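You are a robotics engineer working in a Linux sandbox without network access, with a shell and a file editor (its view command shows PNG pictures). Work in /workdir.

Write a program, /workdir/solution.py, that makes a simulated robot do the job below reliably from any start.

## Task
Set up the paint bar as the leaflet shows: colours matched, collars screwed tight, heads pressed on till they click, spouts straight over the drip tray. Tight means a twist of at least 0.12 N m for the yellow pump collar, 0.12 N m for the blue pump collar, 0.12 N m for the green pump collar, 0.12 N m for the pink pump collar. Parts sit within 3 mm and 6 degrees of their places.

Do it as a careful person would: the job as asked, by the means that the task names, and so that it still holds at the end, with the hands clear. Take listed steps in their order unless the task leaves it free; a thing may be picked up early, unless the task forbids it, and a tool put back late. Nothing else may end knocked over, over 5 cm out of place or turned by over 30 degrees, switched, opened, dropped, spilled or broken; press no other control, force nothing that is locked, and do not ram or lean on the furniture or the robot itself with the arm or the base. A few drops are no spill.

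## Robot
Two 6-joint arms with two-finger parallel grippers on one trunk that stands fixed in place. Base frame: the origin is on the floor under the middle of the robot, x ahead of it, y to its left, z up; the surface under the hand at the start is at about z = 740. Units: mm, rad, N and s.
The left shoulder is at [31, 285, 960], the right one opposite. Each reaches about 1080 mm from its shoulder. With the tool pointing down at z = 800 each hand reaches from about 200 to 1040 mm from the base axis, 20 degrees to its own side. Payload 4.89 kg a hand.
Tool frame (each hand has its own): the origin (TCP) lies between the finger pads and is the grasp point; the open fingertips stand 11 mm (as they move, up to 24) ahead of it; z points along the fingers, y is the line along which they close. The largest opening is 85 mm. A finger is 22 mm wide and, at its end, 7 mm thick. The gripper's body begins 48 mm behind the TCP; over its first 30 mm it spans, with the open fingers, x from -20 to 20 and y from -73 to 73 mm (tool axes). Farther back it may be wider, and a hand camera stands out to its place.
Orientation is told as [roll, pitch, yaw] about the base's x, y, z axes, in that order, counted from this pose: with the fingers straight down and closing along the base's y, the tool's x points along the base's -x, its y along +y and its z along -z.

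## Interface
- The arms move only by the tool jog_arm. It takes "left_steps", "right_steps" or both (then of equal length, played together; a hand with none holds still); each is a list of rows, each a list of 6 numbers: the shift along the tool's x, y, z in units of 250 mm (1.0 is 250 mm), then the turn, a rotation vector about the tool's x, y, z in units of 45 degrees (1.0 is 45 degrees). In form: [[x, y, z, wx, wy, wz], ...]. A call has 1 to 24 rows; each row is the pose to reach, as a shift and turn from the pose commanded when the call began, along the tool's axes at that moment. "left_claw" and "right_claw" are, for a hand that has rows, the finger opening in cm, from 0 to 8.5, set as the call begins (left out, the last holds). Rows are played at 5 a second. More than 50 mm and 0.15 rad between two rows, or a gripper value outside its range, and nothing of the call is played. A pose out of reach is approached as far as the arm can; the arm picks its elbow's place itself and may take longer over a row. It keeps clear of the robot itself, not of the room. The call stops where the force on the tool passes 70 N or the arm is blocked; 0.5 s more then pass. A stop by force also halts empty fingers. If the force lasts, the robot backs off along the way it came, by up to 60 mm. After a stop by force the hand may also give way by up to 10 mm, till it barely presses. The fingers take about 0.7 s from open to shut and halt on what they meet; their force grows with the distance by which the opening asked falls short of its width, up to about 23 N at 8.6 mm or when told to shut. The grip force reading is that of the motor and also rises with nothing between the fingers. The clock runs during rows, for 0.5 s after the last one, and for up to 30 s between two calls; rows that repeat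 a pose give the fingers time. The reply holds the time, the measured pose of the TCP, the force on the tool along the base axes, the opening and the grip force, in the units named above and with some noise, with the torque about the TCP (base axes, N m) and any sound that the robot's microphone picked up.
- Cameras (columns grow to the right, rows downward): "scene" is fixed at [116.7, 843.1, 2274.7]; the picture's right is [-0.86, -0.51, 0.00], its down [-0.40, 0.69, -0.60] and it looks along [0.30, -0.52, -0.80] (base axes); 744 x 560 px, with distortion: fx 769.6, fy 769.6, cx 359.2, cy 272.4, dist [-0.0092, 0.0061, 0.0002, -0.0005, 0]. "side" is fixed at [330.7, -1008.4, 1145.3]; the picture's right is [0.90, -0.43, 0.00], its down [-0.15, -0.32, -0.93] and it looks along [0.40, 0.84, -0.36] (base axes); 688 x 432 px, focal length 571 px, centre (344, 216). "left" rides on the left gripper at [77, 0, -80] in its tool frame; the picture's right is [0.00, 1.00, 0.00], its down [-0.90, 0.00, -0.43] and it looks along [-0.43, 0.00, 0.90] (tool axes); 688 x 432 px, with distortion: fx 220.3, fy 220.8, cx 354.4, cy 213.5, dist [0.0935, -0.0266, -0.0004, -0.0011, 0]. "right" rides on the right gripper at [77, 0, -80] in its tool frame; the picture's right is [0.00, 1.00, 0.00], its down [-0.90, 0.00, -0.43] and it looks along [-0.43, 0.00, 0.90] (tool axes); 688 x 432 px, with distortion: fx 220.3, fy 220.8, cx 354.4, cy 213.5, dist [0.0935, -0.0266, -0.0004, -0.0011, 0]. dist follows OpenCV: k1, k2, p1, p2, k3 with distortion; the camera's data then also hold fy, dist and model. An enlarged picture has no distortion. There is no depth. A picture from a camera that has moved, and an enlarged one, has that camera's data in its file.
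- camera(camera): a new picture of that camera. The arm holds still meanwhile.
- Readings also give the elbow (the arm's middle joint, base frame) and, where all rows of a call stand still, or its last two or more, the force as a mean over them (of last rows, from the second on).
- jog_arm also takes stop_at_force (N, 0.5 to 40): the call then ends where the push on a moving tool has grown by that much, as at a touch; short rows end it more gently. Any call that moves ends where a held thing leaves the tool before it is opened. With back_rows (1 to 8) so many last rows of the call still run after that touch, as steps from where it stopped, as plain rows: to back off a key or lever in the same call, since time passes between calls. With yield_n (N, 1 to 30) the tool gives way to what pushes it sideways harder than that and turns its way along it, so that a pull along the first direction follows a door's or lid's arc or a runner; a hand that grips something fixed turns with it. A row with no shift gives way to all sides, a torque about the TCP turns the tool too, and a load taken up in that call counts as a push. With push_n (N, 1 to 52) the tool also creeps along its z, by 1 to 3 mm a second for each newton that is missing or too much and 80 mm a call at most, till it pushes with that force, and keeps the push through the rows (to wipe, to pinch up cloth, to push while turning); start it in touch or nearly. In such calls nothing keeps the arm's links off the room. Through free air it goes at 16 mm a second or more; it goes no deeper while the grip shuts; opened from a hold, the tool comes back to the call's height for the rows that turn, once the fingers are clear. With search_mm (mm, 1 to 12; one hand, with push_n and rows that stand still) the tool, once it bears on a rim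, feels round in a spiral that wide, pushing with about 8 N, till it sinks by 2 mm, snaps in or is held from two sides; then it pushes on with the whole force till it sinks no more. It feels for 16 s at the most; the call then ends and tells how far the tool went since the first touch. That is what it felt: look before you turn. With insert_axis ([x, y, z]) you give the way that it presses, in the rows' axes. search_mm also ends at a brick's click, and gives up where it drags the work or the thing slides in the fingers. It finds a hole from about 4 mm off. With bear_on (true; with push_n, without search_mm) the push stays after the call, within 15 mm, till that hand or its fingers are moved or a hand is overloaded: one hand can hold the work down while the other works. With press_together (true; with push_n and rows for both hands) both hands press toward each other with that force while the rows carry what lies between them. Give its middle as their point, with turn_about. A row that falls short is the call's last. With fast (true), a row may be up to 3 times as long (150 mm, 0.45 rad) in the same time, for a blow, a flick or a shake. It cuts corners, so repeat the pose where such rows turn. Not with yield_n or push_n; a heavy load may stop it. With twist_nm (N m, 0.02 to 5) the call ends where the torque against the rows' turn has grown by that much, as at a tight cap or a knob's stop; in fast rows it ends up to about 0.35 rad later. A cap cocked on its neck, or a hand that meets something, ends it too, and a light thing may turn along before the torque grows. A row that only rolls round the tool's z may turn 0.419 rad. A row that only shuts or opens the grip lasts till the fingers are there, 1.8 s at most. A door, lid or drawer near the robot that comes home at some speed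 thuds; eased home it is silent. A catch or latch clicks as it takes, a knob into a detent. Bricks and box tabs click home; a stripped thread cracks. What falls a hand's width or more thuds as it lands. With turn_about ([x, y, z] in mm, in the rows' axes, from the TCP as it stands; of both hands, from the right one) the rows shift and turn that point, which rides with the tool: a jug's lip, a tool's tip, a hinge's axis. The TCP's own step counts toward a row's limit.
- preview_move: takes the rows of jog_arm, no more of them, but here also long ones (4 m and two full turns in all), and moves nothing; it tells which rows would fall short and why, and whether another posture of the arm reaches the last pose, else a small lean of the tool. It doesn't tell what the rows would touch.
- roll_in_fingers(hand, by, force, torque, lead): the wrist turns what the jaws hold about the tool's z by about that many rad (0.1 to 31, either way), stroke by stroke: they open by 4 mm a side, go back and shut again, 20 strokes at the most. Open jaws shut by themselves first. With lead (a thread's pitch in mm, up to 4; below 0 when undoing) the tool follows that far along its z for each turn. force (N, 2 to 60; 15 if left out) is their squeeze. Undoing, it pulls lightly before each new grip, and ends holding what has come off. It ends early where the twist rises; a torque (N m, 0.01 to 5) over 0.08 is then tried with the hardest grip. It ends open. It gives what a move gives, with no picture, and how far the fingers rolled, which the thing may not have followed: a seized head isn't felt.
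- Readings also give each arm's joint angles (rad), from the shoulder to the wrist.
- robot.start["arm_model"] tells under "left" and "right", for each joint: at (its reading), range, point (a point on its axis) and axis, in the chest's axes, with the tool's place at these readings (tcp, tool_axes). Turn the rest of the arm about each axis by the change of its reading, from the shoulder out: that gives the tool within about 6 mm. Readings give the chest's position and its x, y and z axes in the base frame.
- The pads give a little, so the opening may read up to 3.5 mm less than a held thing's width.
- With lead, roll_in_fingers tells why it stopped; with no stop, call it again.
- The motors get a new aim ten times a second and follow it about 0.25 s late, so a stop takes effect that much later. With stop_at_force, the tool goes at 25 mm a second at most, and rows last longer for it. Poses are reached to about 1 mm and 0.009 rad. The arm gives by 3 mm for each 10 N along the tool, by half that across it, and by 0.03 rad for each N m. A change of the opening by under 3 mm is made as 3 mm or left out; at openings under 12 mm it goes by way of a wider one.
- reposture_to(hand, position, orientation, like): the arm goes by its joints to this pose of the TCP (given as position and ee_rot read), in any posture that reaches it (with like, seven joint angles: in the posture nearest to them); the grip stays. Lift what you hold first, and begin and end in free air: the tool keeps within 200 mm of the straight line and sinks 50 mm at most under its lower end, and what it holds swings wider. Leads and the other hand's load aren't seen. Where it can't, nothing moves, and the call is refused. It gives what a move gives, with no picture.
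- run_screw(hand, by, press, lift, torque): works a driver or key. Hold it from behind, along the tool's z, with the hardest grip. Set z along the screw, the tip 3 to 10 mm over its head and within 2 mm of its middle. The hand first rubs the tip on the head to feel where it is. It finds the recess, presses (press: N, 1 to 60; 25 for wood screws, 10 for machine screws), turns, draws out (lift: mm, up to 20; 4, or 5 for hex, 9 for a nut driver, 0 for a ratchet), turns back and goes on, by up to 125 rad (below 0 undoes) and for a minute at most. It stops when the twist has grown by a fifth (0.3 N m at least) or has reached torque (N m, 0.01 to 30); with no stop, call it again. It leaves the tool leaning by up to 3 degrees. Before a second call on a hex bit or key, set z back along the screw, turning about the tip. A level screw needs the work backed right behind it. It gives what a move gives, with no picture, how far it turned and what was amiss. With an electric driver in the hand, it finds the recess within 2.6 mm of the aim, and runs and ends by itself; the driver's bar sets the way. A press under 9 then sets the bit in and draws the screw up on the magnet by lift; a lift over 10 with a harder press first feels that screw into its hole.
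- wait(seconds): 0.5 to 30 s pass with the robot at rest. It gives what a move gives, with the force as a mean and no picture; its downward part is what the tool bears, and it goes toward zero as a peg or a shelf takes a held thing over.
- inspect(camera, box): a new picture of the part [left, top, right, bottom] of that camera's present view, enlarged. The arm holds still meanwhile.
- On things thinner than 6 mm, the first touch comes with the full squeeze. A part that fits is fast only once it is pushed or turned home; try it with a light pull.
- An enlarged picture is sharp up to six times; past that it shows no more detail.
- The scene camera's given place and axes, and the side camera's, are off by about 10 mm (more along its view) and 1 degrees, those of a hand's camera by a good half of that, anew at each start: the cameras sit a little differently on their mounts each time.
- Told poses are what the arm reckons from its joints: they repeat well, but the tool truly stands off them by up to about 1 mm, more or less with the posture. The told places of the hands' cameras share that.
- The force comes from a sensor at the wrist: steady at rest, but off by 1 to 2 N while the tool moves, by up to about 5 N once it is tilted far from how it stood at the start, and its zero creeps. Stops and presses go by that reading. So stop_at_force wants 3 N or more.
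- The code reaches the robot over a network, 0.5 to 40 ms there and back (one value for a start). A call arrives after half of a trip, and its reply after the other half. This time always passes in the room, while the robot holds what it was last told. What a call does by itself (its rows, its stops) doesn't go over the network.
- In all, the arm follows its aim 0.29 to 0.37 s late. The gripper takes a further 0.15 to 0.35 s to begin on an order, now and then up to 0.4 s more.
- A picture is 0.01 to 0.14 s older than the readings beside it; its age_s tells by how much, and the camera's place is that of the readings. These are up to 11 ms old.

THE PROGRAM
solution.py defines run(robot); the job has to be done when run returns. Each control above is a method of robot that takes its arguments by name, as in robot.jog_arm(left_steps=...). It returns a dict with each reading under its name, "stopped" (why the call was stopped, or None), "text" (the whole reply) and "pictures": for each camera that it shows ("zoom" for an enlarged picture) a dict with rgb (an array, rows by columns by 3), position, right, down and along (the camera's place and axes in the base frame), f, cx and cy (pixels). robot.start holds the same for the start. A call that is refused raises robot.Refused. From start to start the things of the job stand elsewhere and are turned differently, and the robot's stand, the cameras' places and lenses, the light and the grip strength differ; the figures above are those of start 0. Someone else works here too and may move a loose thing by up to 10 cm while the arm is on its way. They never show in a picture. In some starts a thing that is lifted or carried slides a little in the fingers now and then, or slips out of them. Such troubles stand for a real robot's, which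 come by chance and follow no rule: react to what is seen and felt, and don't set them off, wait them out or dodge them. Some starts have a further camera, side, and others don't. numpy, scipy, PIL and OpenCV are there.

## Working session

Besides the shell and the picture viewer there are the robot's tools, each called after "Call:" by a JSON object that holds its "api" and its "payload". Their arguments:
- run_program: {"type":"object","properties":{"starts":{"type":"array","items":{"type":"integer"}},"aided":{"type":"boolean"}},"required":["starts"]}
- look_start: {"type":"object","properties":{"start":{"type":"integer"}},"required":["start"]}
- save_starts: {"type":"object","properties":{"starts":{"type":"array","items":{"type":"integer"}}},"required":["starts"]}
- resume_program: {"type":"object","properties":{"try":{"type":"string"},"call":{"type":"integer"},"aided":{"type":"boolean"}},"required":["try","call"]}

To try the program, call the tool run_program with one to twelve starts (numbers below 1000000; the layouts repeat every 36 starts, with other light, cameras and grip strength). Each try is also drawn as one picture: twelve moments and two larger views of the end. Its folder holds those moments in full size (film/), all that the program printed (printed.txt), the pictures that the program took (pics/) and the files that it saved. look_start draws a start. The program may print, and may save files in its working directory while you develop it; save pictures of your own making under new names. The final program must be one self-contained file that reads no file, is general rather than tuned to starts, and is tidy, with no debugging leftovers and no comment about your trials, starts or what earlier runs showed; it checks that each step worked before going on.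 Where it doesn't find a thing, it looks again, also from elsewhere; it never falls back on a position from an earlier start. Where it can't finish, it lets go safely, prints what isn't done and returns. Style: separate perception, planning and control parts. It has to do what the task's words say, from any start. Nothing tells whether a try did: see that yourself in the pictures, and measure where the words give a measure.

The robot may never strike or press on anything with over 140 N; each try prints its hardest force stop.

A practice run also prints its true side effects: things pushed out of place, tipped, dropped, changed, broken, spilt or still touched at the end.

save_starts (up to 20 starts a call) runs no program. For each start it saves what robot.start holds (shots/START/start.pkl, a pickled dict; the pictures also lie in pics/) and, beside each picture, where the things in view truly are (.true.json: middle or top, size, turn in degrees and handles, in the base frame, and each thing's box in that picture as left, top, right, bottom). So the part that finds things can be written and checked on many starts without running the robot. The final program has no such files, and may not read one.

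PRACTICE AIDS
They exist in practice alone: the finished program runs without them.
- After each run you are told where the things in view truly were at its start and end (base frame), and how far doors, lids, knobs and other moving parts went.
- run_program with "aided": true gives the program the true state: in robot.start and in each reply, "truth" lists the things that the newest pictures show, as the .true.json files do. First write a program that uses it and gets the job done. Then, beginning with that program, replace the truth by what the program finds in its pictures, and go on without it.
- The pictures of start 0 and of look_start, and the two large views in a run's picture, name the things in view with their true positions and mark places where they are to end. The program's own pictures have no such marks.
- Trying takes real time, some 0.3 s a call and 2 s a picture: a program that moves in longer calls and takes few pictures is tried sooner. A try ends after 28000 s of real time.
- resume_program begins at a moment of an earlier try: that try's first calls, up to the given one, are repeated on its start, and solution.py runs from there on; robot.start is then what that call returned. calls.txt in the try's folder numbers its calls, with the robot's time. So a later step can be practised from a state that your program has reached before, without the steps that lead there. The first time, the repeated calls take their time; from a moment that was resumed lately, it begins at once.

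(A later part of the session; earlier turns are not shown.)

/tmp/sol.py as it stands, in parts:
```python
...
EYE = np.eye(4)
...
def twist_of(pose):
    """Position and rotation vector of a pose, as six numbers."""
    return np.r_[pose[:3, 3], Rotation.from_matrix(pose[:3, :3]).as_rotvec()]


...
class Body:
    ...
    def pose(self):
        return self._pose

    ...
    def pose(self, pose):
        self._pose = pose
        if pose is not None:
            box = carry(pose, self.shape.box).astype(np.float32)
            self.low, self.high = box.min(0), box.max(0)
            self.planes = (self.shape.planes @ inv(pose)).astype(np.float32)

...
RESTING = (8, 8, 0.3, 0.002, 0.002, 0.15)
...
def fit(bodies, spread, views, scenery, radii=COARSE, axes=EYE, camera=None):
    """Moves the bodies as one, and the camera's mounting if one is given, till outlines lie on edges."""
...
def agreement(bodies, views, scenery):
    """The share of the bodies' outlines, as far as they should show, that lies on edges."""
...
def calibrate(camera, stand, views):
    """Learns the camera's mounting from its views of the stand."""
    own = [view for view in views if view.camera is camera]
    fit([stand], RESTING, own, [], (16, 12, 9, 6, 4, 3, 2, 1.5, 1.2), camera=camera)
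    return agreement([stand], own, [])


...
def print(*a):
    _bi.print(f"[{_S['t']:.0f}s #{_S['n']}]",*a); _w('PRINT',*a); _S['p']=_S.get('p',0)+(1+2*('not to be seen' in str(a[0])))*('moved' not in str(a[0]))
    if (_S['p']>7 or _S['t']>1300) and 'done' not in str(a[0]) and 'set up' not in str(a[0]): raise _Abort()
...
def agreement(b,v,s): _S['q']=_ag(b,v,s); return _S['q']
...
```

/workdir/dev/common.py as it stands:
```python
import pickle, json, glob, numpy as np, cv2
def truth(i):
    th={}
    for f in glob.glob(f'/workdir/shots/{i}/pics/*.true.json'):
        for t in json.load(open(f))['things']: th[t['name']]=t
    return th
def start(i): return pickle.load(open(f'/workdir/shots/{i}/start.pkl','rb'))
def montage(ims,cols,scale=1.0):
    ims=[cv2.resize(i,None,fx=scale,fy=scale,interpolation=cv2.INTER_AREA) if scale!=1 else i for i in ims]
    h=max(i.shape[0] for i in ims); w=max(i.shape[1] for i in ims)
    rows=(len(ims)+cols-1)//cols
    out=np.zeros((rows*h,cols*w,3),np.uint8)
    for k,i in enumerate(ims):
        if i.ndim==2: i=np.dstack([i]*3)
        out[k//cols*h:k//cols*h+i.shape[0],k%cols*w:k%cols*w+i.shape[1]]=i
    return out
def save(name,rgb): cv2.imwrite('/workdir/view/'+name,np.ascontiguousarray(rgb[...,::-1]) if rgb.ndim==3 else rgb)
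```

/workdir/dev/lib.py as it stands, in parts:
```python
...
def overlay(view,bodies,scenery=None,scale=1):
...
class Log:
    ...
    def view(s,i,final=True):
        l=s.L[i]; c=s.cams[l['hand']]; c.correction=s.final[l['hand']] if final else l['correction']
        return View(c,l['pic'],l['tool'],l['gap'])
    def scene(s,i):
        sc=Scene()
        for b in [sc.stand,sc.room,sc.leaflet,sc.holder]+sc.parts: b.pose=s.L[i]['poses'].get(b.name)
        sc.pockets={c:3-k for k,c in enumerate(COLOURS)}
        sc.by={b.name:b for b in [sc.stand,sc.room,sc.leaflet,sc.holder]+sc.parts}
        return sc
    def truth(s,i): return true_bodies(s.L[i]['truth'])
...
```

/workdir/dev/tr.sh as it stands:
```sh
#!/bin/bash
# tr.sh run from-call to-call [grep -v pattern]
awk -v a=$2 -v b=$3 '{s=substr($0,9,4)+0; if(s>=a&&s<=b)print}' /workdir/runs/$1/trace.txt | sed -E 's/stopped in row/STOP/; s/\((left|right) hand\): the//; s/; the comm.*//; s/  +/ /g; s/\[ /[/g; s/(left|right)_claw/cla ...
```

```bash
cd /workdir && cat src/30_planning.py
```

```text
# ======================================================================================
# Planning: reach, clearance, grasps and paths
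# ======================================================================================

class Arm:
    """Kinematics of one arm in its elbow-up posture, with the sizes of the robot's own model."""

    ROLL_LIMIT = 2.9
    LINK_RADIUS = 66.0
    TRUNK_RADIUS = 250.0
    OVERLAP = 270.0

    def __init__(self, name, start):
        model = start["arm_model"][name]
        chest = np.array(start["chest position"], float)
        points, tcp = np.array(model["point"]) + chest, np.array(model["tcp"]) + chest
        across = np.array(model["axis"][1])
        in_plane = points - np.outer(points @ across, across)
        self.name, self.side, self.base = name, 1 if name == "left" else -1, points[0]
        self.upper, self.fore = norm(in_plane[3] - in_plane[1]), norm(in_plane[4] - in_plane[3])
        self.wrist = norm(np.cross(tcp - points[5], model["axis"][6]))
        self.length = abs((tcp - points[5]) @ model["axis"][6])
        self.offset = (points[5] - self.base) @ across

    def axes(self, position, pointing):
        """Wrist centre, the normal of the arm's plane, and the tool's -x and y at zero roll."""
        centre = position - self.length * pointing
        out = centre[..., :2] - self.base[:2]
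        azimuth = np.arctan2(out[..., 1], out[..., 0]) - np.arcsin(
            np.clip(self.offset / np.maximum(norm(out, axis=-1), 1), -1, 1))
        across = np.stack([-np.sin(azimuth), np.cos(azimuth), 0 * azimuth], -1)
        forward = unit(np.cross(pointing, across))
        return centre, across, forward, np.cross(forward, pointing)

    def roll(self, tools):
        _, _, forward, sideways = self.axes(tools[..., :3, 3], tools[..., :3, 2])
        x = -tools[..., :3, 0]
        return np.arctan2((x * sideways).sum(-1), (x * forward).sum(-1))

    def tool(self, position, pointing, roll):
        """The tool pose with this TCP, z axis and last joint angle."""
        _, _, forward, sideways = self.axes(position, pointing)
        x = -np.cos(roll)[..., None] * forward - np.sin(roll)[..., None] * sideways
        tools = frame(position)
        tools[..., :3, :3] = np.stack([x, np.cross(pointing, x), pointing], -1)
        return tools

    def spare(self, tools):
        """Reach left over at these tool poses; below zero they cannot be reached."""
        pointing = tools[..., :3, 2]
        centre, across, forward, _ = self.axes(tools[..., :3, 3], pointing)
        span = centre - self.wrist * forward - self.offset * across - self.base
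        spare = np.min([self.upper + self.fore - 6 - norm(span, axis=-1),
                        (span * np.cross(across, UP)).sum(-1) - 200,
                        norm(centre[..., :2], axis=-1) - self.TRUNK_RADIUS], 0)
        fits = (np.abs(self.roll(tools)) < self.ROLL_LIMIT) & (np.abs((pointing * across).sum(-1)) < 0.9)
        fits &= np.minimum(self.side * centre[..., 1], self.side * tools[..., 1, 3]) > -self.OVERLAP
        return np.where(fits, spare, -100.0)

    def links(self, tools):
        """Centres of balls that cover the wrist and the forearm."""
        pointing = tools[..., :3, 2]
        centre, across, forward, _ = self.axes(tools[..., :3, 3], pointing)
        first = centre - self.wrist * forward
        motor = first - self.offset * across
        span = motor - self.base
        distance = norm(span, axis=-1, keepdims=True)
        ahead = (self.upper ** 2 - self.fore ** 2 + distance ** 2) / (2 * distance)
        elbow = self.base + span / distance * ahead + unit(np.cross(span, across)) * np.sqrt(
            np.maximum(self.upper ** 2 - ahead ** 2, 0))
        balls = [centre + 55 * pointing, centre, (centre + first) / 2, first, (first + motor) / 2]
        return np.stack(balls + [motor + (elbow - motor) * t for t in np.linspace(0, 0.8, 6)], -2)

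    def between(self, first, last, step=45.0, turn_step=0.135):
        """Tool poses from first (left out) to last: a straight line, with an even wrist roll."""
        rolls = self.roll(np.array([first, last]))
        count = int(max(norm(last[:3, 3] - first[:3, 3]) / step, abs(rolls[1] - rolls[0]) / turn_step))
        while True:
            t = np.r_[0, np.arange(count + 1) + 0.5, count + 1][:, None] / (count + 1)
            tools = self.tool(first[:3, 3] * (1 - t) + last[:3, 3] * t,
                              unit(first[:3, 2] * (1 - t) + last[:3, 2] * t),
                              rolls[0] * (1 - t[:, 0]) + rolls[1] * t[:, 0])
            steps = Rotation.from_matrix((inv(tools[:-1]) @ tools[1:])[:, :3, :3]).magnitude()
            if steps.max() < turn_step or count > 200:
                return tools[1:]
            count += 1 + count // 8

    def within_reach(self, tool, spare=15.0):
        """This tool pose, drawn toward the shoulder as far as needed."""
        inward = unit(np.r_[self.base[:2] - tool[:2, 3], 0])
        options = frame(np.arange(0, 400, 10)[:, None] * inward) @ tool
        return options[np.argmax(self.spare(options) > spare)]


def tool_at(position, yaw=0.0, tilt=0.0):
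    """Tool pose with the fingers down, leaned forward by tilt and then turned by yaw (degrees)."""
    return frame(position) @ turn("z", yaw) @ turn("y", -tilt) @ DOWNWARD


def clearance(arm, tools, gap, bodies, load=None, cap=10.0):
    """At each tool pose, the room between arm and bodies, and between arm and table.

    A load is a set of points in the tool frame; it counts as part of the arm."""
    skin = gripper(round(gap)).skin
    points = carry(tools, skin if load is None else np.r_[skin, load])
    balls, radius = arm.links(tools), arm.LINK_RADIUS
    return (np.minimum(distances(points, bodies, cap), distances(balls, bodies, cap + radius) - radius),
            np.minimum(points[..., 2].min(-1), balls[..., 2].min(-1) - radius - 12) - TABLE)


def crowding(arm, tools, gap, bodies):
    """Cost of taking the gripper through these poses; infinite where it would not get through."""
    if arm.spare(tools).min() < 0:
        return np.inf
    room, height = (values.min() for values in clearance(arm, tools, gap, bodies))
    return np.inf if min(room, height) < 0.8 else max(8 - room, 0) ** 2 / 8 + max(2.5 - height, 0)


def plan_route(arm, start, goal, gap, bodies, load=None):
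    """Rows of tool poses from start to goal that pass well over the things on the table."""
    ends = np.array([start, goal])
    rooms, heights = clearance(arm, ends, gap, bodies, load, 22)
    slack = min(arm.spare(ends).min() - 1, 0)
    if min(arm.spare(goal), rooms[1], heights[1]) < -4:
        raise Trouble(f"the {arm.name} hand cannot stand where it is wanted")

    def leeway(values):
        return np.minimum(values, 0.65 * np.minimum(values, 60)) - 1

    def passable(stops):
        legs = list(zip(stops[:-1], stops[1:]))
        tools = np.concatenate([arm.between(first, last, 22, 0.135) for first, last in legs])
        if arm.spare(tools).min() < slack:
            return False
        away = norm(tools[:, None, :3, 3] - ends[:, :3, 3], axis=-1)
        aside = norm(tools[:, None, :2, 3] - ends[:, :2, 3], axis=-1)
        room, height = clearance(arm, tools, gap, bodies, load, 22)
        return ((room >= np.minimum((leeway(rooms) + 0.12 * away).min(1), 20)).all()
                and (height >= np.minimum((leeway(heights) + 0.5 * aside).min(1), 110)).all())

    def options():
        yield []
        lowest = ends[:, 2, 3] - heights
        for height in (125, 165, 210, 280):
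            raised = [arm.within_reach(shift(z=max(low + height - end[2, 3], 0)) @ end, 3)
                      for end, low in zip(ends, lowest)]
            yield raised[1:]
            yield raised[:1]
            yield raised
        chance = np.random.default_rng(0)
        for _ in range(150):
            stops = []
            for end in ends:
                position = end[:3, 3] + chance.uniform((-200, -120, 20), (40, 120, 280))
                pointing = unit(end[:3, 2] - UP * chance.uniform(0, 2))
                stops.append(arm.within_reach(arm.tool(position, pointing, arm.roll(end)), 3))
            yield stops

    for stops in options():
        stops = [start] + [stop for stop in stops if norm(stop - ends, axis=(1, 2)).min() > 5] + [goal]
        if passable(stops):
            return np.concatenate([arm.between(first, last) for first, last in zip(stops[:-1], stops[1:])])
    raise Trouble(f"no free way for the {arm.name} hand")


# The tool's pose in the thing's frame, the width between the pads, the opening on the way in,
# how much worse than the best grasp it is, and whether the thing can be fitted with it.
Grasp = namedtuple("Grasp", "tool width opening cost fitting")


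def pinches(point, yaws, leans, back, width, cost=0.0, fitting=True, axes=EYE, margins=(20, 9)):
    """Grasps round a point, with the TCP this far short of it, from many directions."""
    return [Grasp(frame(point) @ turn("z", yaw) @ axes @ turn("y", -lean) @ DOWNWARD @ shift(z=-back),
                  width, width + margin, cost + 2.0 * rank, fitting)
            for yaw, lean, (rank, margin) in product(yaws, leans, enumerate(margins))]


def both_ways(*angles):
    return sorted({sign * angle for angle in angles for sign in (1, -1)})


def end_to_end(rolls, height, depth, cost):
    """Grasps of a head between its back and its nozzle, which lies this deep between the pads."""
    return [Grasp(shift(23, 0, height) @ turn("x", roll) @ turn("z", yaw) @ DOWNWARD
                  @ shift(z=depth - tip_ahead(71)), 71, 82, cost, False)
            for roll, yaw in product(rolls, (90, 270))]


@lru_cache(maxsize=None)
def grasps_of(kind):
    round_about, sideways = range(0, 360, 15), (turn("x", 90), turn("x", -90))
    if kind == "bottle":
        faces, leans = (0, 90, 180, 270), both_ways(0, 12, 24, 36, 48, 60)
        return (pinches((0, 0, 66), faces, leans, 8, 46)
                + pinches((0, 0, 52), faces, both_ways(48, 60, 90, 120), 10, 46, 2)
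                + pinches((0, 0, 68), faces, leans, 24, 46, 4, False)
                + pinches((0, 0, 97.5), round_about, both_ways(44, 52), 18, 24, 8, False, margins=(18,)))
    if kind == "pump":
        leans = both_ways(0, 15, 25, 35, 45, 55, 65, 75, 90, 105, 120, 135)
        return (pinches((0, 0, 0), round_about, leans, 14, 33, margins=(17, 8))
                + pinches((0, 0, 22), round_about, leans, 17, 9, 3, False, margins=(14,))
                + [grasp for z in (-36, -66) for grasp in
                   pinches((0, 0, z), round_about, leans[:7] + leans[-7:], 18, 5.6, 3 - z / 40, False, margins=(14,))]
                + [grasp for axes in sideways for grasp in
                   pinches((0, 0, 0), round_about, (0,), 32.5, 20, 4, False, axes, (12,))])
    if kind == "head":
        return ([grasp for lean, skew in product(both_ways(0, 15, 30, 45, 60), (0, -22, 22)) for grasp in
                 pinches((0, 0, 10 + abs(lean) / 7), (skew, 180 + skew), (lean,), 16.5, 24, abs(skew) / 15,
                         margins=(18, 9))]
                + [grasp for lean in both_ways(120, 135, 155, 180) for grasp in
                   pinches((0, 0, abs(lean) / 7 - 15), (0, 180), (lean,), 16.5, 24, 1, False, margins=(18, 9))]
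                + [grasp for roll, yaw in product(range(0, 360, 15), (0, 180)) for grasp in
                   pinches((36, 0, 14.4), (0,), both_ways(0, 30, 45), 18, 7, 6, False,
                           turn("x", roll) @ turn("z", yaw), (12,))]
                + [grasp for axes, yaw in product(sideways, (0, 180)) for grasp in
                   pinches((26, 0, 14.6), (0,), both_ways(0, 9), 20.5, 7, 6, False, axes @ turn("z", yaw), (12,))]
                + [grasp for roll, yaw, x in product(range(0, 360, 30), (0, 180), (26, 42)) for grasp in
                   pinches((x, 0, 14.4), (0,), both_ways(0, 15), 22.3, 7, 10, False,
                           turn("x", roll) @ turn("z", yaw), (8,))]
                + [grasp for axes, (back, cost) in product(sideways, ((17, 3), (29, 12))) for grasp in
                   pinches((0, 0, 10.25), range(0, 360, 10), (0,), back, 20.5, cost, False, axes, (14,))]
                + end_to_end(both_ways(0, 12, 22, 32), 12, 5.5, 5)
                + end_to_end(both_ways(125, 135, 145), 8, 3.5, 2))
    if kind == "holder":
        return [grasp for y, lean in product((0, -30, 30), both_ways(0, 15, 30)) for grasp in
                pinches((0, y, 76), (90, 270), (lean,), 6, 48, abs(y) / 20 + abs(lean) / 10)]
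    return [grasp for x, y, lean in product((-21.5, 21.5), (0, -25, 25), both_ways(0, 15, 30)) for grasp in
            pinches((x, y, 20 + abs(lean) / 7), (90, 270), (lean,), 13, 2.5, abs(y) / 12, margins=(22, 13))]


SPOUT_PINCHES = pinches((38, 0, 14.3), (0, 180), both_ways(0, 15, 30, 45), 18, 7, margins=(36, 20))
STANDOFF, STEEPEST, HIGHEST_DROP = 60.0, 62.0, 7.0
BACKING = shift(z=-np.array([0, 12, 25, 40, STANDOFF]))

# Who carries, with which grasp, along which shifts away from the pick-up, and to which pose.
Transfer = namedtuple("Transfer", "arm grasp exit goal cost")
# Poses that a thing may end at, the straight way down to them, and the bodies that it may touch.
Target = namedtuple("Target", "poses rise partners fitting")


def plan_pick(arm, body, grasp, others):
    """Cost of this grasp, and the shifts that take the thing out into the open."""
    tool = body.pose @ grasp.tool
    cost = crowding(arm, tool @ BACKING, grasp.opening, others)
    if cost < np.inf:
        cost = max(cost, crowding(arm, tool[None], grasp.width, others))
    if cost == np.inf or distances(carry(tool @ BACKING, gripper(round(grasp.opening)).skin), [body], 2).min() < 0.8:
        return np.inf, None
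    skin = carry(body.pose, body.shape.skin)
    touch = min(distances(skin[None], others, 2)[0] - 1, 0)
    back, axis = -tool[:3, 2], body.pose[:3, 2]
    inward = unit(np.r_[arm.base[:2] - tool[:2, 3], 0])
    level = [way for way in (back * (1, 1, 0), axis * (1, 1, 0), -axis * (1, 1, 0)) if norm(way) > 0.3]
    ways = [UP * 45, UP * 100, unit(UP + inward) * 60, back * 70, unit(back + UP) * 70, axis * 100]
    ways += [unit(way) * length + UP * 8 for length in (70, 130) for way in level]
    for rank, way in enumerate(ways):
        steps = UP * 4 + np.linspace(0, 1, 2 + int(norm(way) // 12))[:, None] * way
        above = steps[-1] + UP * np.arange(0, 100, 15)[:, None]
        if way[2] > 0 and distances(skin + steps[:, None], others, 2).min() > touch \
                and distances(skin + above[:, None], others, 6).min() > 5:
            crowded = crowding(arm, frame(steps) @ tool, grasp.width, others)
            if crowded < np.inf:
                return max(cost, crowded) + 0.3 * rank, frame(steps)
    return np.inf, None


def release_gap(grasp):
    return min(grasp.opening, grasp.width + (12 if grasp.width > 15 else 8))


def plan_transfer(body, target, arms, scenery, active=None, grasps=None):
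    """The best way to carry body to the target with one grasp, or None."""
    others = [other for other in scenery if other.name != body.name]
    grasps = [grasp for grasp in grasps or grasps_of(body.kind) if (grasp.fitting or not target.fitting)
              and body.pose[2, :3] @ grasp.tool[:3, 2] < -0.45]
    if not grasps or not len(target.poses):
        return None
    holds = np.array([grasp.tool for grasp in grasps])
    picks, places = body.pose @ holds, target.poses[None] @ holds[:, None]
    leans = [angle_between(tools[..., :3, 2], -UP) for tools in (picks, places)]
    base = (np.array([grasp.cost for grasp in grasps]) + (leans[0] / 40) ** 2)[:, None]
    if target.fitting:
        base = base + np.where(leans[1] > STEEPEST, np.inf, leans[1] / 12) + 0.7 * (1 + places[..., 0, 0])
    else:
        tilts = angle_between(target.poses[:, :3, 2], UP)
        base = base + np.where(leans[1] > 80, np.inf, (leans[1] / 40) ** 2) + (tilts - tilts.min()) / 10
    for tried in body.tried_grasps:
        base = base + 5 * (norm((picks - tried) * (40, 40, 40, 1), axis=(1, 2)) < 25)[:, None]
    queue = []
    for arm in arms:
        spare = np.minimum(np.minimum(arm.spare(picks), arm.spare(picks @ BACKING[-1]))[:, None],
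                           np.minimum(arm.spare(places), arm.spare(shift(z=target.rise) @ places)))
        rolls = arm.roll(picks)[:, None], arm.roll(places)
        costs = base + np.where(spare < (5 if target.fitting else 0), np.inf, np.maximum(25 - spare, 0) / 6)
        costs += 0.15 * np.abs(rolls[0] - rolls[1]) + 3 * np.maximum(np.maximum(*map(np.abs, rolls)) - 2.6, 0)
        costs += 1.5 * (arm is not active)
        queue += [(row.min(), i, arm, row) for i, row in enumerate(costs) if row.min() < np.inf]
    best = Transfer(None, None, None, None, np.inf)
    for least, i, arm, row in sorted(queue, key=lambda entry: entry[0]):
        if least >= best.cost:
            break
        gap = release_gap(grasps[i])
        drops = np.maximum(TABLE + 1.5 - carry(places[i], gripper(round(gap)).skin)[..., 2].min(1), 0)
        row = np.where(drops > HIGHEST_DROP, np.inf, row + drops / 2)
        pick_cost, way_out = plan_pick(arm, body, grasps[i], others) if row.min() < best.cost else (np.inf, None)
        for k in np.argsort(row)[:12]:
            if pick_cost + row[k] >= best.cost:
                break
            place = shift(z=drops[k]) @ places[i, k]
            leaving = np.r_[shift(z=np.linspace(0, target.rise, 4)) @ place, place @ BACKING[1:]]
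            cost = pick_cost + row[k] + 0.5 * crowding(arm, leaving, gap, others)
            if cost < best.cost:
                best = Transfer(arm, grasps[i], way_out, target.poses[k], cost)
    return best if best.arm else None


def in_the_way(body, target, scenery):
    """The bodies that lie where this one has to go."""
    skin = carry(shift(z=np.linspace(0, target.rise, 4)) @ target.poses[0], body.shape.skin)
    return [other for other in scenery if other.name != body.name and other not in target.partners
            and distances(skin, [other], 2).min() < 1]


def beside(body, others):
    """Those of the others that lie so near to body that the fingers may not fit between."""
    skin = carry(body.pose, body.shape.skin)[None]
    return [other for other in others if other is not body and distances(skin, [other], 30)[0] < 25]


def grounded(kind, poses):
    """These poses, raised or lowered till the thing's lowest point is at zero."""
    return shift(z=-carry(poses, SHAPES[kind].skin)[..., 2].min(-1)) @ poses


# How a thing is laid down, in stages from the way it should lie to the way that is farthest from it.
# A stage has groups of poses; let go in any pose of a group, the thing comes to rest in the first.
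RESTS = {
    "tray": [[EYE[None]]],
    "pump": [[grounded("pump", turn("y", 90) @ SYMMETRIES["pump"])]],
    "bottle": [[EYE[None]], [np.array(FALLEN["bottle"])]],
    "head": [[grounded("head", turn("x", [0, 25, -25, 30, -30, 35, -35]))],
             [np.r_[[stance], grounded("head", turn("x", side * np.array([90, 100])))]
              for stance, side in zip(FALLEN["head"], (1, -1))],
             [FALLEN["head"][2][None]]],
}


def free_spots(body, scenery):
    """Places on the table with room for body and hand, best first: near the stand, far from the edge."""
    stand = next(other for other in scenery if other.kind == "stand")
    spots = block(np.arange(400, stand.pose[0, 3] + 30, 20), np.arange(-460, 461, 20), (TABLE + 10,))
    room = distances(spots[:, None], scenery, 200) - (150 if body.kind == "tray" else 60)
    worth = np.minimum(room, 50) - 0.12 * np.abs(spots[:, 1] - stand.pose[1, 3])
    worth -= 0.05 * np.abs(spots[:, 0] - 620) + 0.25 * np.maximum(520 - spots[:, 0], 0)
    chosen = []
    for spot in spots[np.argsort(-worth)][room[np.argsort(-worth)] > 0] - UP * 10:
        if all(norm(spot - other) > 110 for other in chosen):
            chosen.append(spot)
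    return chosen[:4]


def rests_at(body, spot, stage):
    """The groups of this stage, at twelve headings each, with the body's middle on the spot."""
    return np.concatenate([frame(spot) @ turn("z", np.arange(0, 360, 30))[:, None]
                           @ frame(-carry(rests[0], body.shape.box).mean(0) * (1, 1, 0)) @ rests
                           for rests in stage])


def plan_laying(arm, body, grasp, held, scenery):
    """A pose on the table at which the hand can put down what it holds.

    Where the hand has no room to bring it to a rest, the body is let go at a slant or just above."""
    others, gap = [other for other in scenery if other.name != body.name], release_gap(grasp)
    for spot in free_spots(body, scenery):
        rests = np.concatenate([rests_at(body, spot, stage).reshape(-1, 4, 4) for stage in RESTS[body.kind]])
        pointing = (rests @ inv(held))[:, :3, 2]
        leans = angle_between(pointing, -UP)
        slants = np.maximum(leans - np.array([[70], [60], [44], [20]]), 0)
        easing = frame(spot, unit(np.cross(pointing, -UP)) * np.radians(slants)[..., None]) @ frame(-spot)
        tools = shift(z=TABLE) @ grounded(body.kind, (easing @ rests).reshape(-1, 4, 4)) @ inv(held)
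        drops = np.maximum(1.5 - clearance(arm, tools, gap, [])[1], 0)
        tools = shift(z=drops) @ tools
        costs = (leans + 2 * angle_between(rests[:, :3, 2], UP) + 5 * slants).ravel()
        order = np.argsort(costs + 8 * drops + 3 * np.abs(arm.roll(tools)))
        for tool in tools[order][arm.spare(tools[order]) > 0][:150]:
            if crowding(arm, np.r_[shift(z=[0, 50]) @ tool, tool @ BACKING], gap, others) < 3:
                return tool @ held
    raise Trouble(f"there is no place to put the {body.name} down")


def plan_via(body, stops, target, arms, scenery, active):
    """A transfer to one of these rests, from which body can go on to the target if one is given."""
    others = [other for other in scenery if other.name != body.name]
    rated = []
    for rests in stops:
        if distances(carry(rests[:1], body.shape.skin), others, 30)[0] > 20:
            onward = target and plan_transfer(body.at(rests[0]), target, arms, scenery)
            rated += [(onward.cost if onward else 0.0, rests)] * bool(onward or not target)
    for margin in (4, np.inf) if rated else ():
        poses = np.concatenate([rests for cost, rests in rated if cost < min(entry[0] for entry in rated) + margin])
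        if plan := plan_transfer(body, Target(poses, 40, (), False), arms, scenery, active):
            return plan
    return None


def plan_relay(body, target, arms, scenery, active=None):
    """A transfer to a free spot from which body can go on to the target, if one is given.

    A fallen body that cannot be righted at once is laid so that it can be next."""
    spots = free_spots(body, scenery)
    fallen = round(angle_between(body.pose[:3, 2], UP) / 90)
    for stage in RESTS[body.kind][:fallen + 1] if spots else ():
        stops = [rests_at(body, spot, stage) for spot in spots]
        for rests in stops:
            if plan := plan_via(body, rests, target, arms, scenery, active):
                return plan
        target = Target(np.reshape(stops[:2], (-1, 4, 4)), 40, (), False)
    return None


def plan_slide(holder, goal, arms, scenery):
    """A transfer that slides the holder over the table to the goal, or None."""
    others = [other for other in scenery if other.name != holder.name]
    way = twist_of(inv(holder.pose) @ goal)
    shares = np.linspace(0, 1, 3 + int(max(norm(way[:3]) / 10, norm(way[3:]) / 0.08)))[:, None]
    poses = holder.pose @ frame(way[:3] * shares, way[3:] * shares)
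    room = distances(carry(poses, holder.shape.skin), others, 8)
    if room.min() < min(room[0], room[-1] + 20) - 1:
        return None
    best = Transfer(None, None, None, None, np.inf)
    for arm, grasp in product(arms, grasps_of(holder.kind)):
        tools = np.r_[poses[0] @ grasp.tool @ BACKING[::-1], poses @ grasp.tool, goal @ grasp.tool @ BACKING]
        if grasp.cost < best.cost and np.abs(np.diff(arm.roll(tools))).max() < 1:
            cost = grasp.cost + crowding(arm, tools, grasp.opening, others)
            if cost < best.cost:
                best = Transfer(arm, grasp, shift(z=3) @ poses @ inv(holder.pose), goal, cost)
    return best if best.arm else None


def plan_freeing(part, holder, arms, scenery):
    """A slide of the holder after which a part that lies on it or by it can be taken, or None."""
    others = [other for other in scenery if other.name not in (part.name, holder.name)]
    gap = distances(carry(part.pose, part.shape.skin)[None], [holder], 150)[0]
    riding = gap < 3 and distances(part.pose[None, :3, 3] * (1, 1, 0) + UP * (TABLE + 4), [holder], 1)[0] < 0
    moves = product((0, -70, -140), both_ways(0, 70), both_ways(0, 45, 90)) if gap < 150 else ()
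    for x, y, angle in sorted(moves, key=lambda move: norm(move * np.array([1, 1, 1.3])))[1:]:
        goal = shift(x, y) @ holder.pose @ turn("z", angle)
        after = part.at(goal @ inv(holder.pose) @ part.pose) if riding else part
        slide = plan_slide(holder, goal, arms, others + [part] * (not riding))
        relay = slide and plan_relay(after, None, arms, others + [holder.at(goal)])
        if relay and relay.cost < 12:
            return slide
    return None


# Tool poses for one clockwise stroke round an upright axis, and how far apart they are.
Stroke = namedtuple("Stroke", "arm grip start span")


def plan_stroke(pump, arms, scenery, active=None):
    """The hand, grip and wrist sweep with which to turn an upright pump's collar."""
    others = [other for other in scenery if other.name != pump.name]
    angles, best = np.arange(0, 720, 5), (np.inf, None)
    for arm, lean in product(arms, both_ways(0, 10, 20, 30)):
        grip = turn("y", -lean) @ DOWNWARD @ shift(z=-16 - abs(lean) / 6)
        tools = frame(pump.pose[:3, 3]) @ turn("z", angles) @ grip
        spare = np.min([arm.spare(shift(z=z) @ tools) for z in (-8, 10)], 0)
        fine = (spare > 6) & (arm.spare(shift(z=25) @ tools @ shift(z=-20)) > -5 * abs(lean))
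        if fine.any():
            fine[fine] = clearance(arm, shift(z=-7) @ tools[fine], 44, [o for o in others if o.colour != pump.colour])[0] > 3
        edges = np.flatnonzero(np.diff(np.r_[0, fine, 0])).reshape(-1, 2)
        for first, last in edges:
            span = min(angles[last - 1] - angles[first], 190 if lean else 340)
            cost = abs(lean) / 5 + 900 / max(span, 1) + 1.5 * (arm is not active) + max(20 - spare[first:last].min(), 0) / 10
            if span >= 40 and cost < best[0]:
                best = (cost, Stroke(arm, grip, angles[last - 1], span))
    return best[1]


def plan_press(head, arms, scenery, active=None):
    """An arm, and a tool pose at which its shut fingertips touch the middle of the head's top."""
    others = [other for other in scenery if other.colour != head.colour]
    options = []
    for arm, yaw, lean in product(arms, range(0, 360, 30), (0, 15, 30, 45)):
        tip = shift(-11 * np.sign(lean), 0, -tip_ahead(0))
        tool = tool_at(carry(head.pose, UP * HEAD_HEIGHT)[0], yaw, lean) @ tip
        cost = crowding(arm, shift(z=np.array([-10, 0, 25])) @ tool, 0, others)
        options.append((cost + lean / 10 + abs(arm.roll(tool)) / 3 + 1.5 * (arm is not active), arm, tool))
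    cost, arm, tool = min(options, key=lambda entry: entry[0])
    if cost == np.inf:
        raise Trouble(f"no hand can press on the {head.name}")
    return arm, tool


def overhead(arm, body):
    """Tool poses from which the hand's camera sees both ends of a long body alike, best first."""
    yaw = np.degrees(np.arctan2(body.pose[1, 0], body.pose[0, 0]))
    tools = [arm.within_reach(tool_at((*body.pose[:2, 3], TABLE + 200), yaw + half) @ shift(-25))
             for half in (0, 180)]
    return sorted(tools, key=lambda tool: abs(arm.roll(tool)))


def parking(arm):
    """Where a hand waits while the other works; it sees its half of the table from there."""
    return tool_at((470, arm.side * 490, TABLE + 350), 0, 10)


def survey_poses(arm, stand):
    """Tool poses that show the stand from several sides, and this arm's half of the table."""
    x, y, s = stand.pose[0, 3], stand.pose[1, 3], arm.side
    return [arm.within_reach(tool_at((ahead, aside, TABLE + height), yaw, tilt))
            for ahead, aside, height, yaw, tilt in (
                (x - 60, s * 430, 250, 0, 16), (x + 130, s * 470, 260, -s * 120, -8),
                (x + 10, y + s * 60, 280, -s * 90, 0), (x - 110, y + s * 40, 300, 0, 0),
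                (x + 70, y + s * 230, 270, s * 70, 0))]


def poses_round(arm, point):
    """Tool poses from which the hand's camera looks at a point from different sides."""
    return [arm.within_reach(tool_at(point, yaw, tilt) @ shift(-30, 0, -240))
            for yaw, tilt in ((0, 15), (-arm.side * 80, 15), (arm.side * 80, 15), (0, 40), (-arm.side * 140, 10))]
```

```bash
cd /workdir && W=170 dev/tr.sh 025_start113 0 40 ' > ' | head -70; cat runs/025_start113/printed.txt
```

```text
 0.0 # 0 survey
 0.0 # 0 view 0 zoom 1.0
 0.0 # 0 view 1 zoom 1.0
 2.9 # 2 view 2 zoom 1.0
 5.1 # 4 view 3 zoom 1.0
 7.5 # 6 view 4 zoom 1.0
 11.7 # 8 view 5 zoom 1.0
 14.3 # 10 view 6 zoom 1.0
 17.8 # 12 view 7 zoom 1.0
 21.2 # 14 view 8 zoom 1.0
 21.2 # 14 park
 27.2 # 17 view 9 zoom 1.0
 31.4 # 19 view 10 zoom 1.0
 34.9 # 21 view 11 zoom 1.0
 38.5 # 23 view 12 zoom 1.0
 41.7 # 25 view 13 zoom 1.0
 41.7 # 25 locate leaflet True q=0.62 [1067.9 -137.5 739.4]/[0.2 0. -2.2] est-true [0.9 -1.1 -1.6] true [1067.0, -137.0, 873.0] yaw -92.0 tilt 0
 41.7 # 25 locate holder True q=0.62 [847.6 -426. 739.4]/[-0. 0.1 -0.3] est-true [-1.4 -1. -0.6] true [849.0, -425.0, 780.0] yaw -90.0 tilt 0
 41.7 # 25 locate yellow bottle True q=0.71 [824.9 360.5 740.2]/[0. 0. 54.9] est-true [-1.1 -0.5 0.7] true [826.0, 361.0, 789.0] yaw -126.0 tilt 0
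 41.7 # 25 locate blue bottle True q=0.66 [601.9 132.7 740.3]/[-0. 0. 65.2] est-true [-1.1 -0.3 0.8] true [603.0, 133.0, 789.0] yaw 155.0 tilt 0
 41.7 # 25 locate green bottle True q=0.64 [642. 407.5 740. ]/[-0. 0. 15.1] est-true [-1. -0.4 0.5] true [643.0, 408.0, 789.0] yaw -166.0 tilt 0
 41.7 # 25 locate pink bottle True q=0.58 [545.4 -40.4 740. ]/[-0. 0. 1.2] est-true [-1.5 -0.3 0.5] true [547.0, -40.0, 789.0] yaw -90.0 tilt 0
 41.7 # 25 locate yellow pump True q=0.73 [631.3 -376.3 757. ]/[-110.8 26.5 113.5] est-true [-3.4 0.3 0.4] true [657.0, -388.0, 756.0] yaw -117.0 tilt 88
 41.7 # 25 locate blue pump True q=0.69 [922.8 -148.6 756.8]/[-64.1 68.2 68.3] est-true [-0.7 0.5 -0.8] true [922.0, -174.0, 756.0] yaw 176.0 tilt 88
 41.7 # 25 locate green pump True q=0.70 [922.4 -548.7 755.7]/[25.4 86.4 -25.8] est-true [1.3 -4.2 -0.8] true [900.0, -531.0, 756.0] yaw 58.0 tilt 88
 41.7 # 25 locate pink pump True q=0.62 [922.4 -420.6 755.2]/[-123.3 3.2 128.2] est-true [0.3 -0.9 -1.8] true [947.0, -421.0, 756.0] yaw -96.0 tilt 88
 41.7 # 25 locate yellow head False q=0.49
 41.7 # 25 locate blue head True q=0.62 [535.1 -476.9 739.8]/[-0. -0. -16.7] est-true [-3.4 0.4 0. ] true [561.0, -484.0, 750.0] yaw 73.0 tilt 0
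 41.7 # 25 locate green head True q=0.67 [749.9 -384.3 740.1]/[0. -0. 52.6] est-true [-2.9 0.3 0.3] true [767.0, -366.0, 750.0] yaw 143.0 tilt 0
 41.7 # 25 locate pink head False q=0.49
 41.7 # 25 locate tray True q=0.75 [900.4 16.9 739. ]/[-0. 0. -7.5] est-true [-1.6 -0.1 -1. ] true [902.0, 17.0, 750.0] yaw 82.0 tilt 0
 41.7 # 25 bring_forward
 41.7 # 25 seat yellow bottle <left w46/66 c0.1 place-lean 0 exit [0. 0. 49.] goal [789.8 26.3 748.3]>
 41.7 # 25 pick yellow bottle <left w46/66 c0.1 place-lean 0 exit [0. 0. 49.] goal [789.8 26.3 748.3]>
 68.1 # 27 view 14 zoom 1.0
 68.1 # 27 confirm yellow bottle 0.94 q=0.94 [825.3 361.2 740.3]/[0. 0. 54.1] est-true [-0.7 0.2 0.8] true [826.0, 361.0, 789.0] yaw -126.0 tilt 0
 79.1 # 32 insert yellow bottle
 79.1 # 32 line_up yellow bottle
 79.1 # 33 view 15 zoom 1.6
 79.1 # 33 in_hand yellow bottle q=0.84 [-0.3 0.5 0.2]/[0.2 0.3 0. ] d [0.1 0.3 0.2] est-true [-0.3 0.6 -0.2] true [790.0, 26.0, 868.0] yaw -180.0 tilt 0
 79.1 # 33 confirm stand 0.97 q=0.97 [758.1 -89.9 740. ]/[0.1 0.1 -0. ] est-true [-0.8 0. 0. ] true [759.0, -90.0, 758.0] yaw -90.0 tilt 0
 85.7 # 36 let_go
 88.5 # 39 view 16 zoom 1.0
 88.5 # 39 confirm stand 0.92 q=0.92 [758.1 -89.9 740.1]/[0. 0.1 -0. ] est-true [-0.8 0.1 0.1] true [759.0, -90.0, 758.0] yaw -90.0 tilt 0
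 88.5 # 39 confirm yellow bottle 0.94 q=0.94 [790.1 27. 748.9]/[-0.3 -0.2 0.2] est-true [-1.1 0.3 1.4] true [791.0, 27.0, 797.0] yaw -180.0 tilt 0
 88.5 # 39 seating yellow bottle True [0. 0. 0.1 0. ]
 88.5 # 39 seat blue bottle <left w46/66 c0.5 place-lean 0 exit [0. 0. 49.] goal [790.2 -50.9 748.1]>
 88.5 # 39 pick blue bottle <left w46/66 c0.5 place-lean 0 exit [0. 0. 49.] goal [790.2 -50.9 748.1]>
[175s #87] something has moved at the yellow pump
[300s #148] something has moved at the pink pump
[328s #164] the pink pump is not seen at its place
[431s #211] something has moved at the blue pump
[441s #214] something has moved at the blue pump
[466s #228] something has moved at the blue pump
[468s #230] something has moved at the blue pump
[584s #292] the fingers met something at the green pump
[603s #301] something has moved at the green pump
[625s #304] something has moved at the holder
[690s #332] something has moved at the green pump
[696s #336] the fingers met something at the green pump
[709s #344] something has moved at the green pump
[715s #347] something has moved at the green pump
[721s #351] the fingers met something at the green pump
[734s #359] something has moved at the green pump
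[741s #362] something has moved at the green pump
[746s #366] the fingers met something at the green pump
[757s #372] something has moved at the tray
[776s #383] the stand is not where it was
[947s #481] something has moved at the blue head
[994s #515] something has moved at the holder
[1012s #526] Not done: green pump, green head
wall 1012 cpu 124 views 123
```

```bash
cd /workdir && cat > dev/cal1.py <<'EOF'
from lib import *
run=sys.argv[1]
G=Log(run)
for h in ('left','right'):
    t=twist_of(G.final[h]); print(h,t[:3],np.degrees(t[3:]))
V=[G.view(i) for i in range(14)]
T=G.truth(13); S=G.scene(14)
ims=[]
for i,v in enumerate(V):
    if G.L[i]['hand']=='right':
        im=overlay(v,[S.stand],[S.stand]); cv2.putText(im,f"{i} {agreement([S.stand],[v],[]):.2f}",(30,30),0,.7,(255,0,0),2); ims.append(im)
save('x.png',montage(ims,3))
EOF
cd dev && python cal1.py 025_start113
```

```text
left [ 7.48 -5.23  3.64] [ 0.83 -0.03 -0.18]
right [-3.28 -5.72 -0.24] [ 0.39  0.35 -0.69]
```

View /workdir/view/x.png

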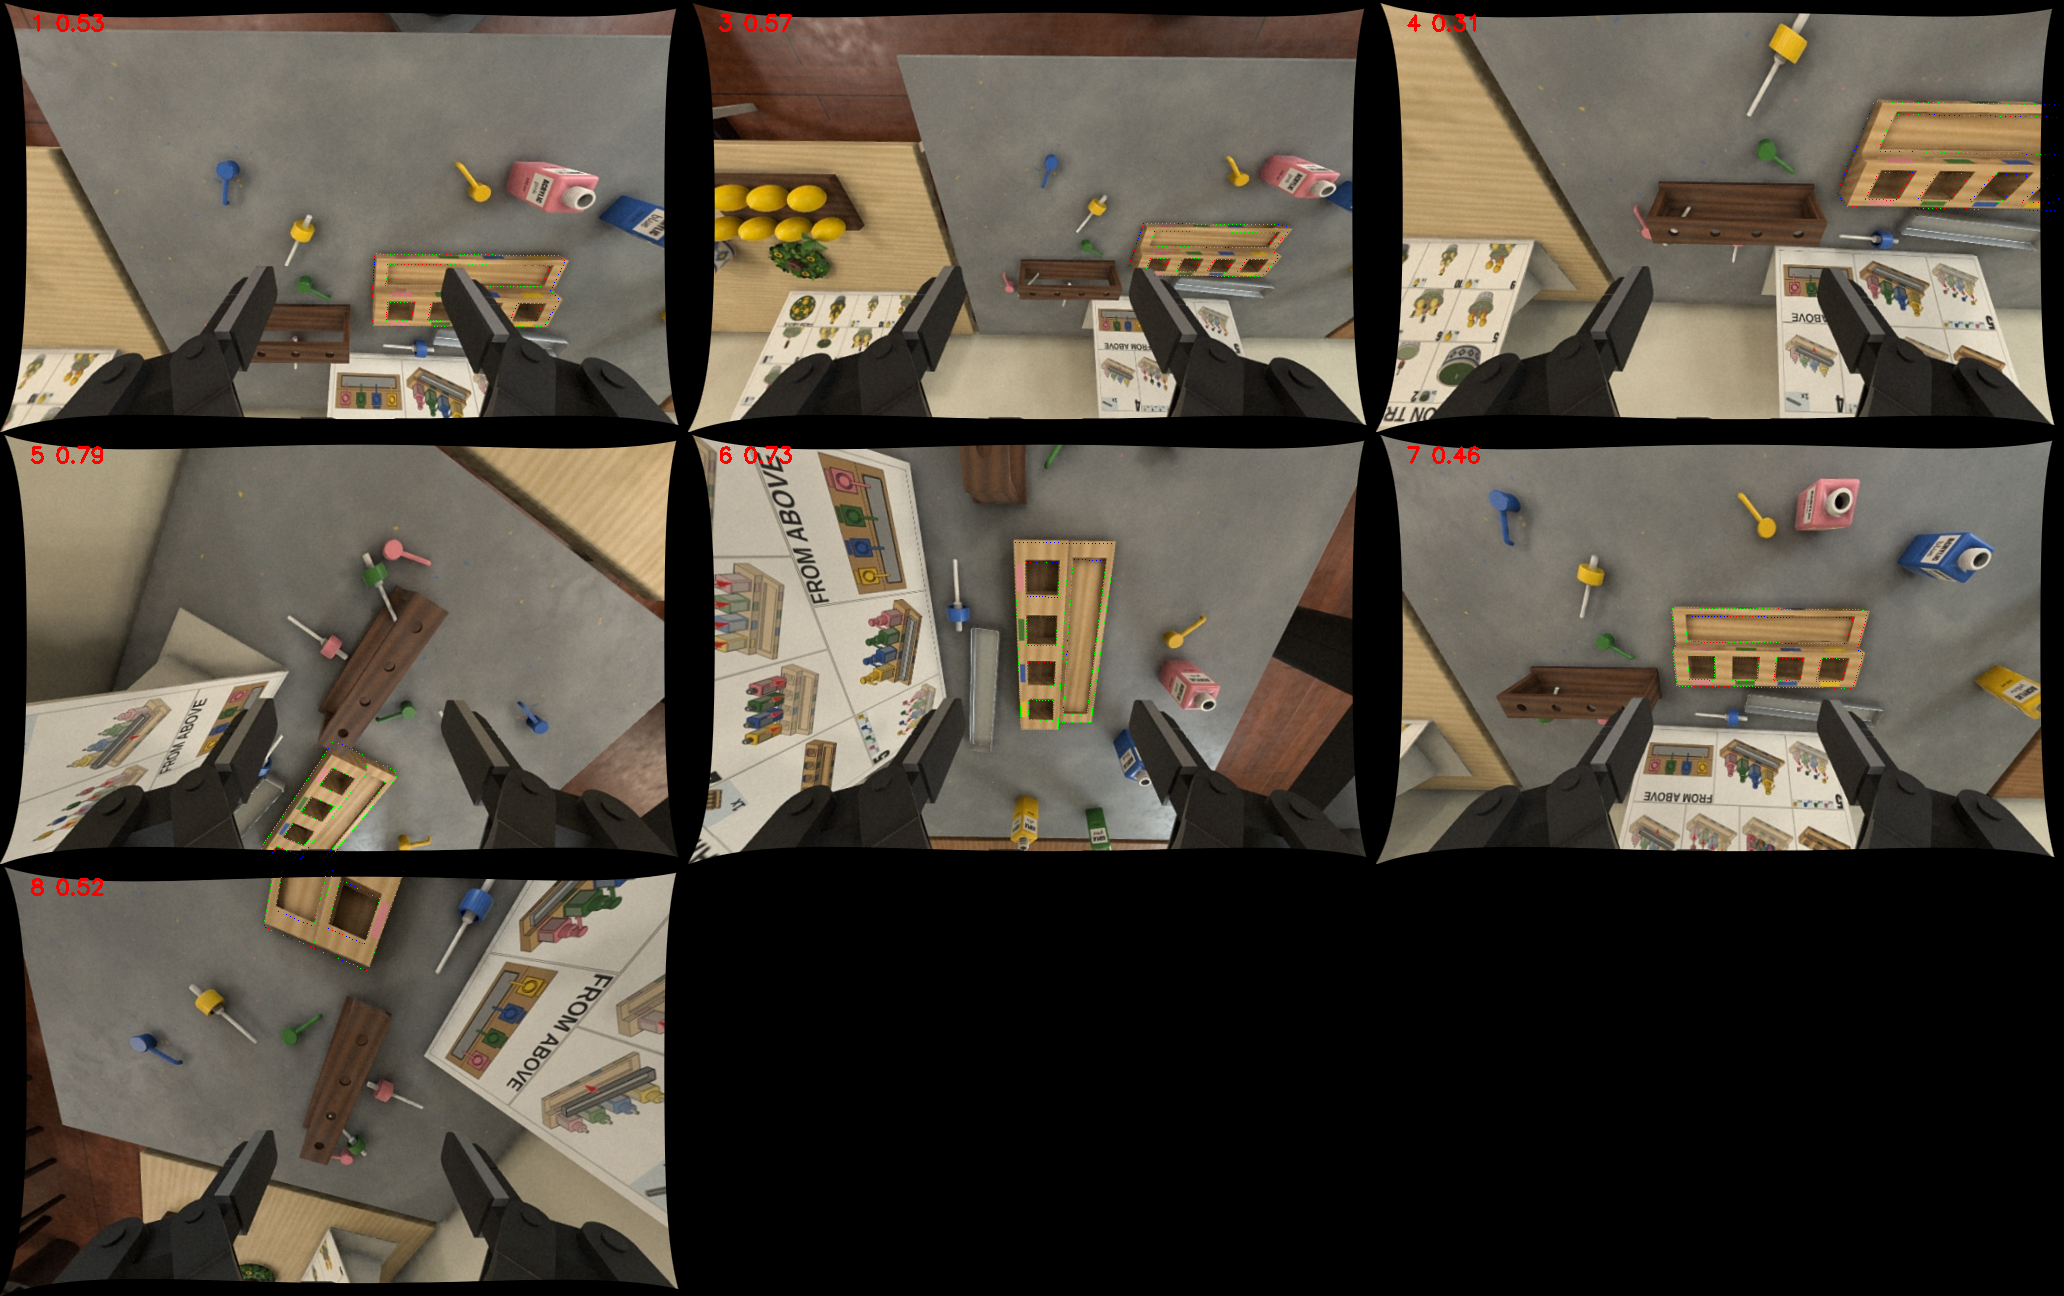

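```bash
cd /workdir/dev && cat > cal2.py <<'EOF'
from lib import *
run=sys.argv[1]
G=Log(run)
V=[G.view(i) for i in range(14)]
cam=G.cams['right']; own=[v for v in V if v.camera is cam]
S=G.scene(14); st=S.stand
print('true stand',G.truth(13)['stand'].pose[:3,3])
def rep(tag):
    t=twist_of(cam.correction); print(tag,t[:3],np.degrees(t[3:]),'stand',twist_of(st.pose)[:3],np.degrees(twist_of(st.pose)[5]).round(2),'q %.2f'%agreement([st],own,[]),[round(float(agreement([st],[v],[])),2) for v in own])
rep('final')
for k in range(3):
    calibrate(cam,st,V); rep('again')
cam.correction=EYE; st.pose=G.scene(8).stand.pose
rep('start')
for r in (16, 12, 9, 6, 4, 3, 2, 1.5, 1.2):
    fit([st],RESTING,own,[],(r,),camera=cam); rep(r)
EOF
python cal2.py 025_start113
```

```text
true stand [759. -90. 740.]
final [-3.28 -5.72 -0.24] [ 0.39  0.35 -0.69] stand [757.66 -90.66 740.09] -0.04 q 0.58 [0.53, 0.57, 0.31, 0.79, 0.73, 0.46, 0.52]
again [-3.   -2.05  2.74] [ 0.54  0.19 -0.74] stand [758.34 -89.9  740.12] 0.0 q 0.84 [0.78, 0.84, 0.74, 0.79, 0.89, 0.81, 0.83]
again [-3.01 -2.05  2.73] [ 0.54  0.19 -0.74] stand [758.33 -89.9  740.14] 0.0 q 0.84 [0.78, 0.83, 0.74, 0.79, 0.89, 0.81, 0.83]
again [-3.01 -2.05  2.71] [ 0.54  0.19 -0.74] stand [758.33 -89.9  740.17] 0.01 q 0.84 [0.78, 0.83, 0.74, 0.79, 0.89, 0.81, 0.83]
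start [0. 0. 0.] [0. 0. 0.] stand [ 776. -112.  740.] -2.0 q 0.30 [0.33, 0.51, 0.31, 0.23, 0.25, 0.31, 0.17]
16 [ 0.34 -1.49 -1.06] [ 0.36 -0.01 -0.51] stand [ 763.4  -118.71  739.87] -0.93 q 0.44 [0.51, 0.54, 0.37, 0.38, 0.42, 0.44, 0.33]
12 [-1.49 -5.78 -1.65] [ 0.3  -0.   -0.67] stand [ 758.28 -128.22  739.74] -0.38 q 0.47 [0.48, 0.55, 0.37, 0.49, 0.55, 0.38, 0.38]
9 [-1.51 -5.53 -1.46] [ 0.39  0.01 -0.67] stand [ 758.06 -131.2   739.66] -0.31 q 0.49 [0.48, 0.56, 0.4, 0.53, 0.56, 0.4, 0.34]
6 [-2.17 -4.99 -1.41] [ 0.51  0.14 -0.68] stand [ 757.72 -130.9   739.62] -0.19 q 0.49 [0.46, 0.58, 0.43, 0.5, 0.58, 0.41, 0.34]
4 [-1.88 -5.28 -1.29] [ 0.48  0.12 -0.7 ] stand [ 757.57 -130.66  739.6 ] -0.12 q 0.48 [0.46, 0.57, 0.4, 0.5, 0.58, 0.4, 0.34]
3 [-1.6  -6.14 -2.1 ] [ 0.39  0.07 -0.67] stand [ 757.23 -131.03  739.6 ] -0.06 q 0.49 [0.44, 0.59, 0.44, 0.52, 0.58, 0.4, 0.33]
2 [-1.49 -6.35 -2.39] [ 0.37  0.05 -0.66] stand [ 757.14 -131.29  739.62] -0.06 q 0.50 [0.43, 0.58, 0.43, 0.53, 0.59, 0.41, 0.37]
1.5 [-1.54 -6.26 -2.52] [ 0.37  0.06 -0.64] stand [ 757.16 -131.48  739.63] -0.09 q 0.49 [0.43, 0.56, 0.43, 0.53, 0.58, 0.41, 0.37]
1.2 [-1.55 -6.2  -2.49] [ 0.37  0.06 -0.64] stand [ 757.17 -131.64  739.66] -0.1 q 0.49 [0.43, 0.57, 0.43, 0.53, 0.58, 0.41, 0.35]
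```

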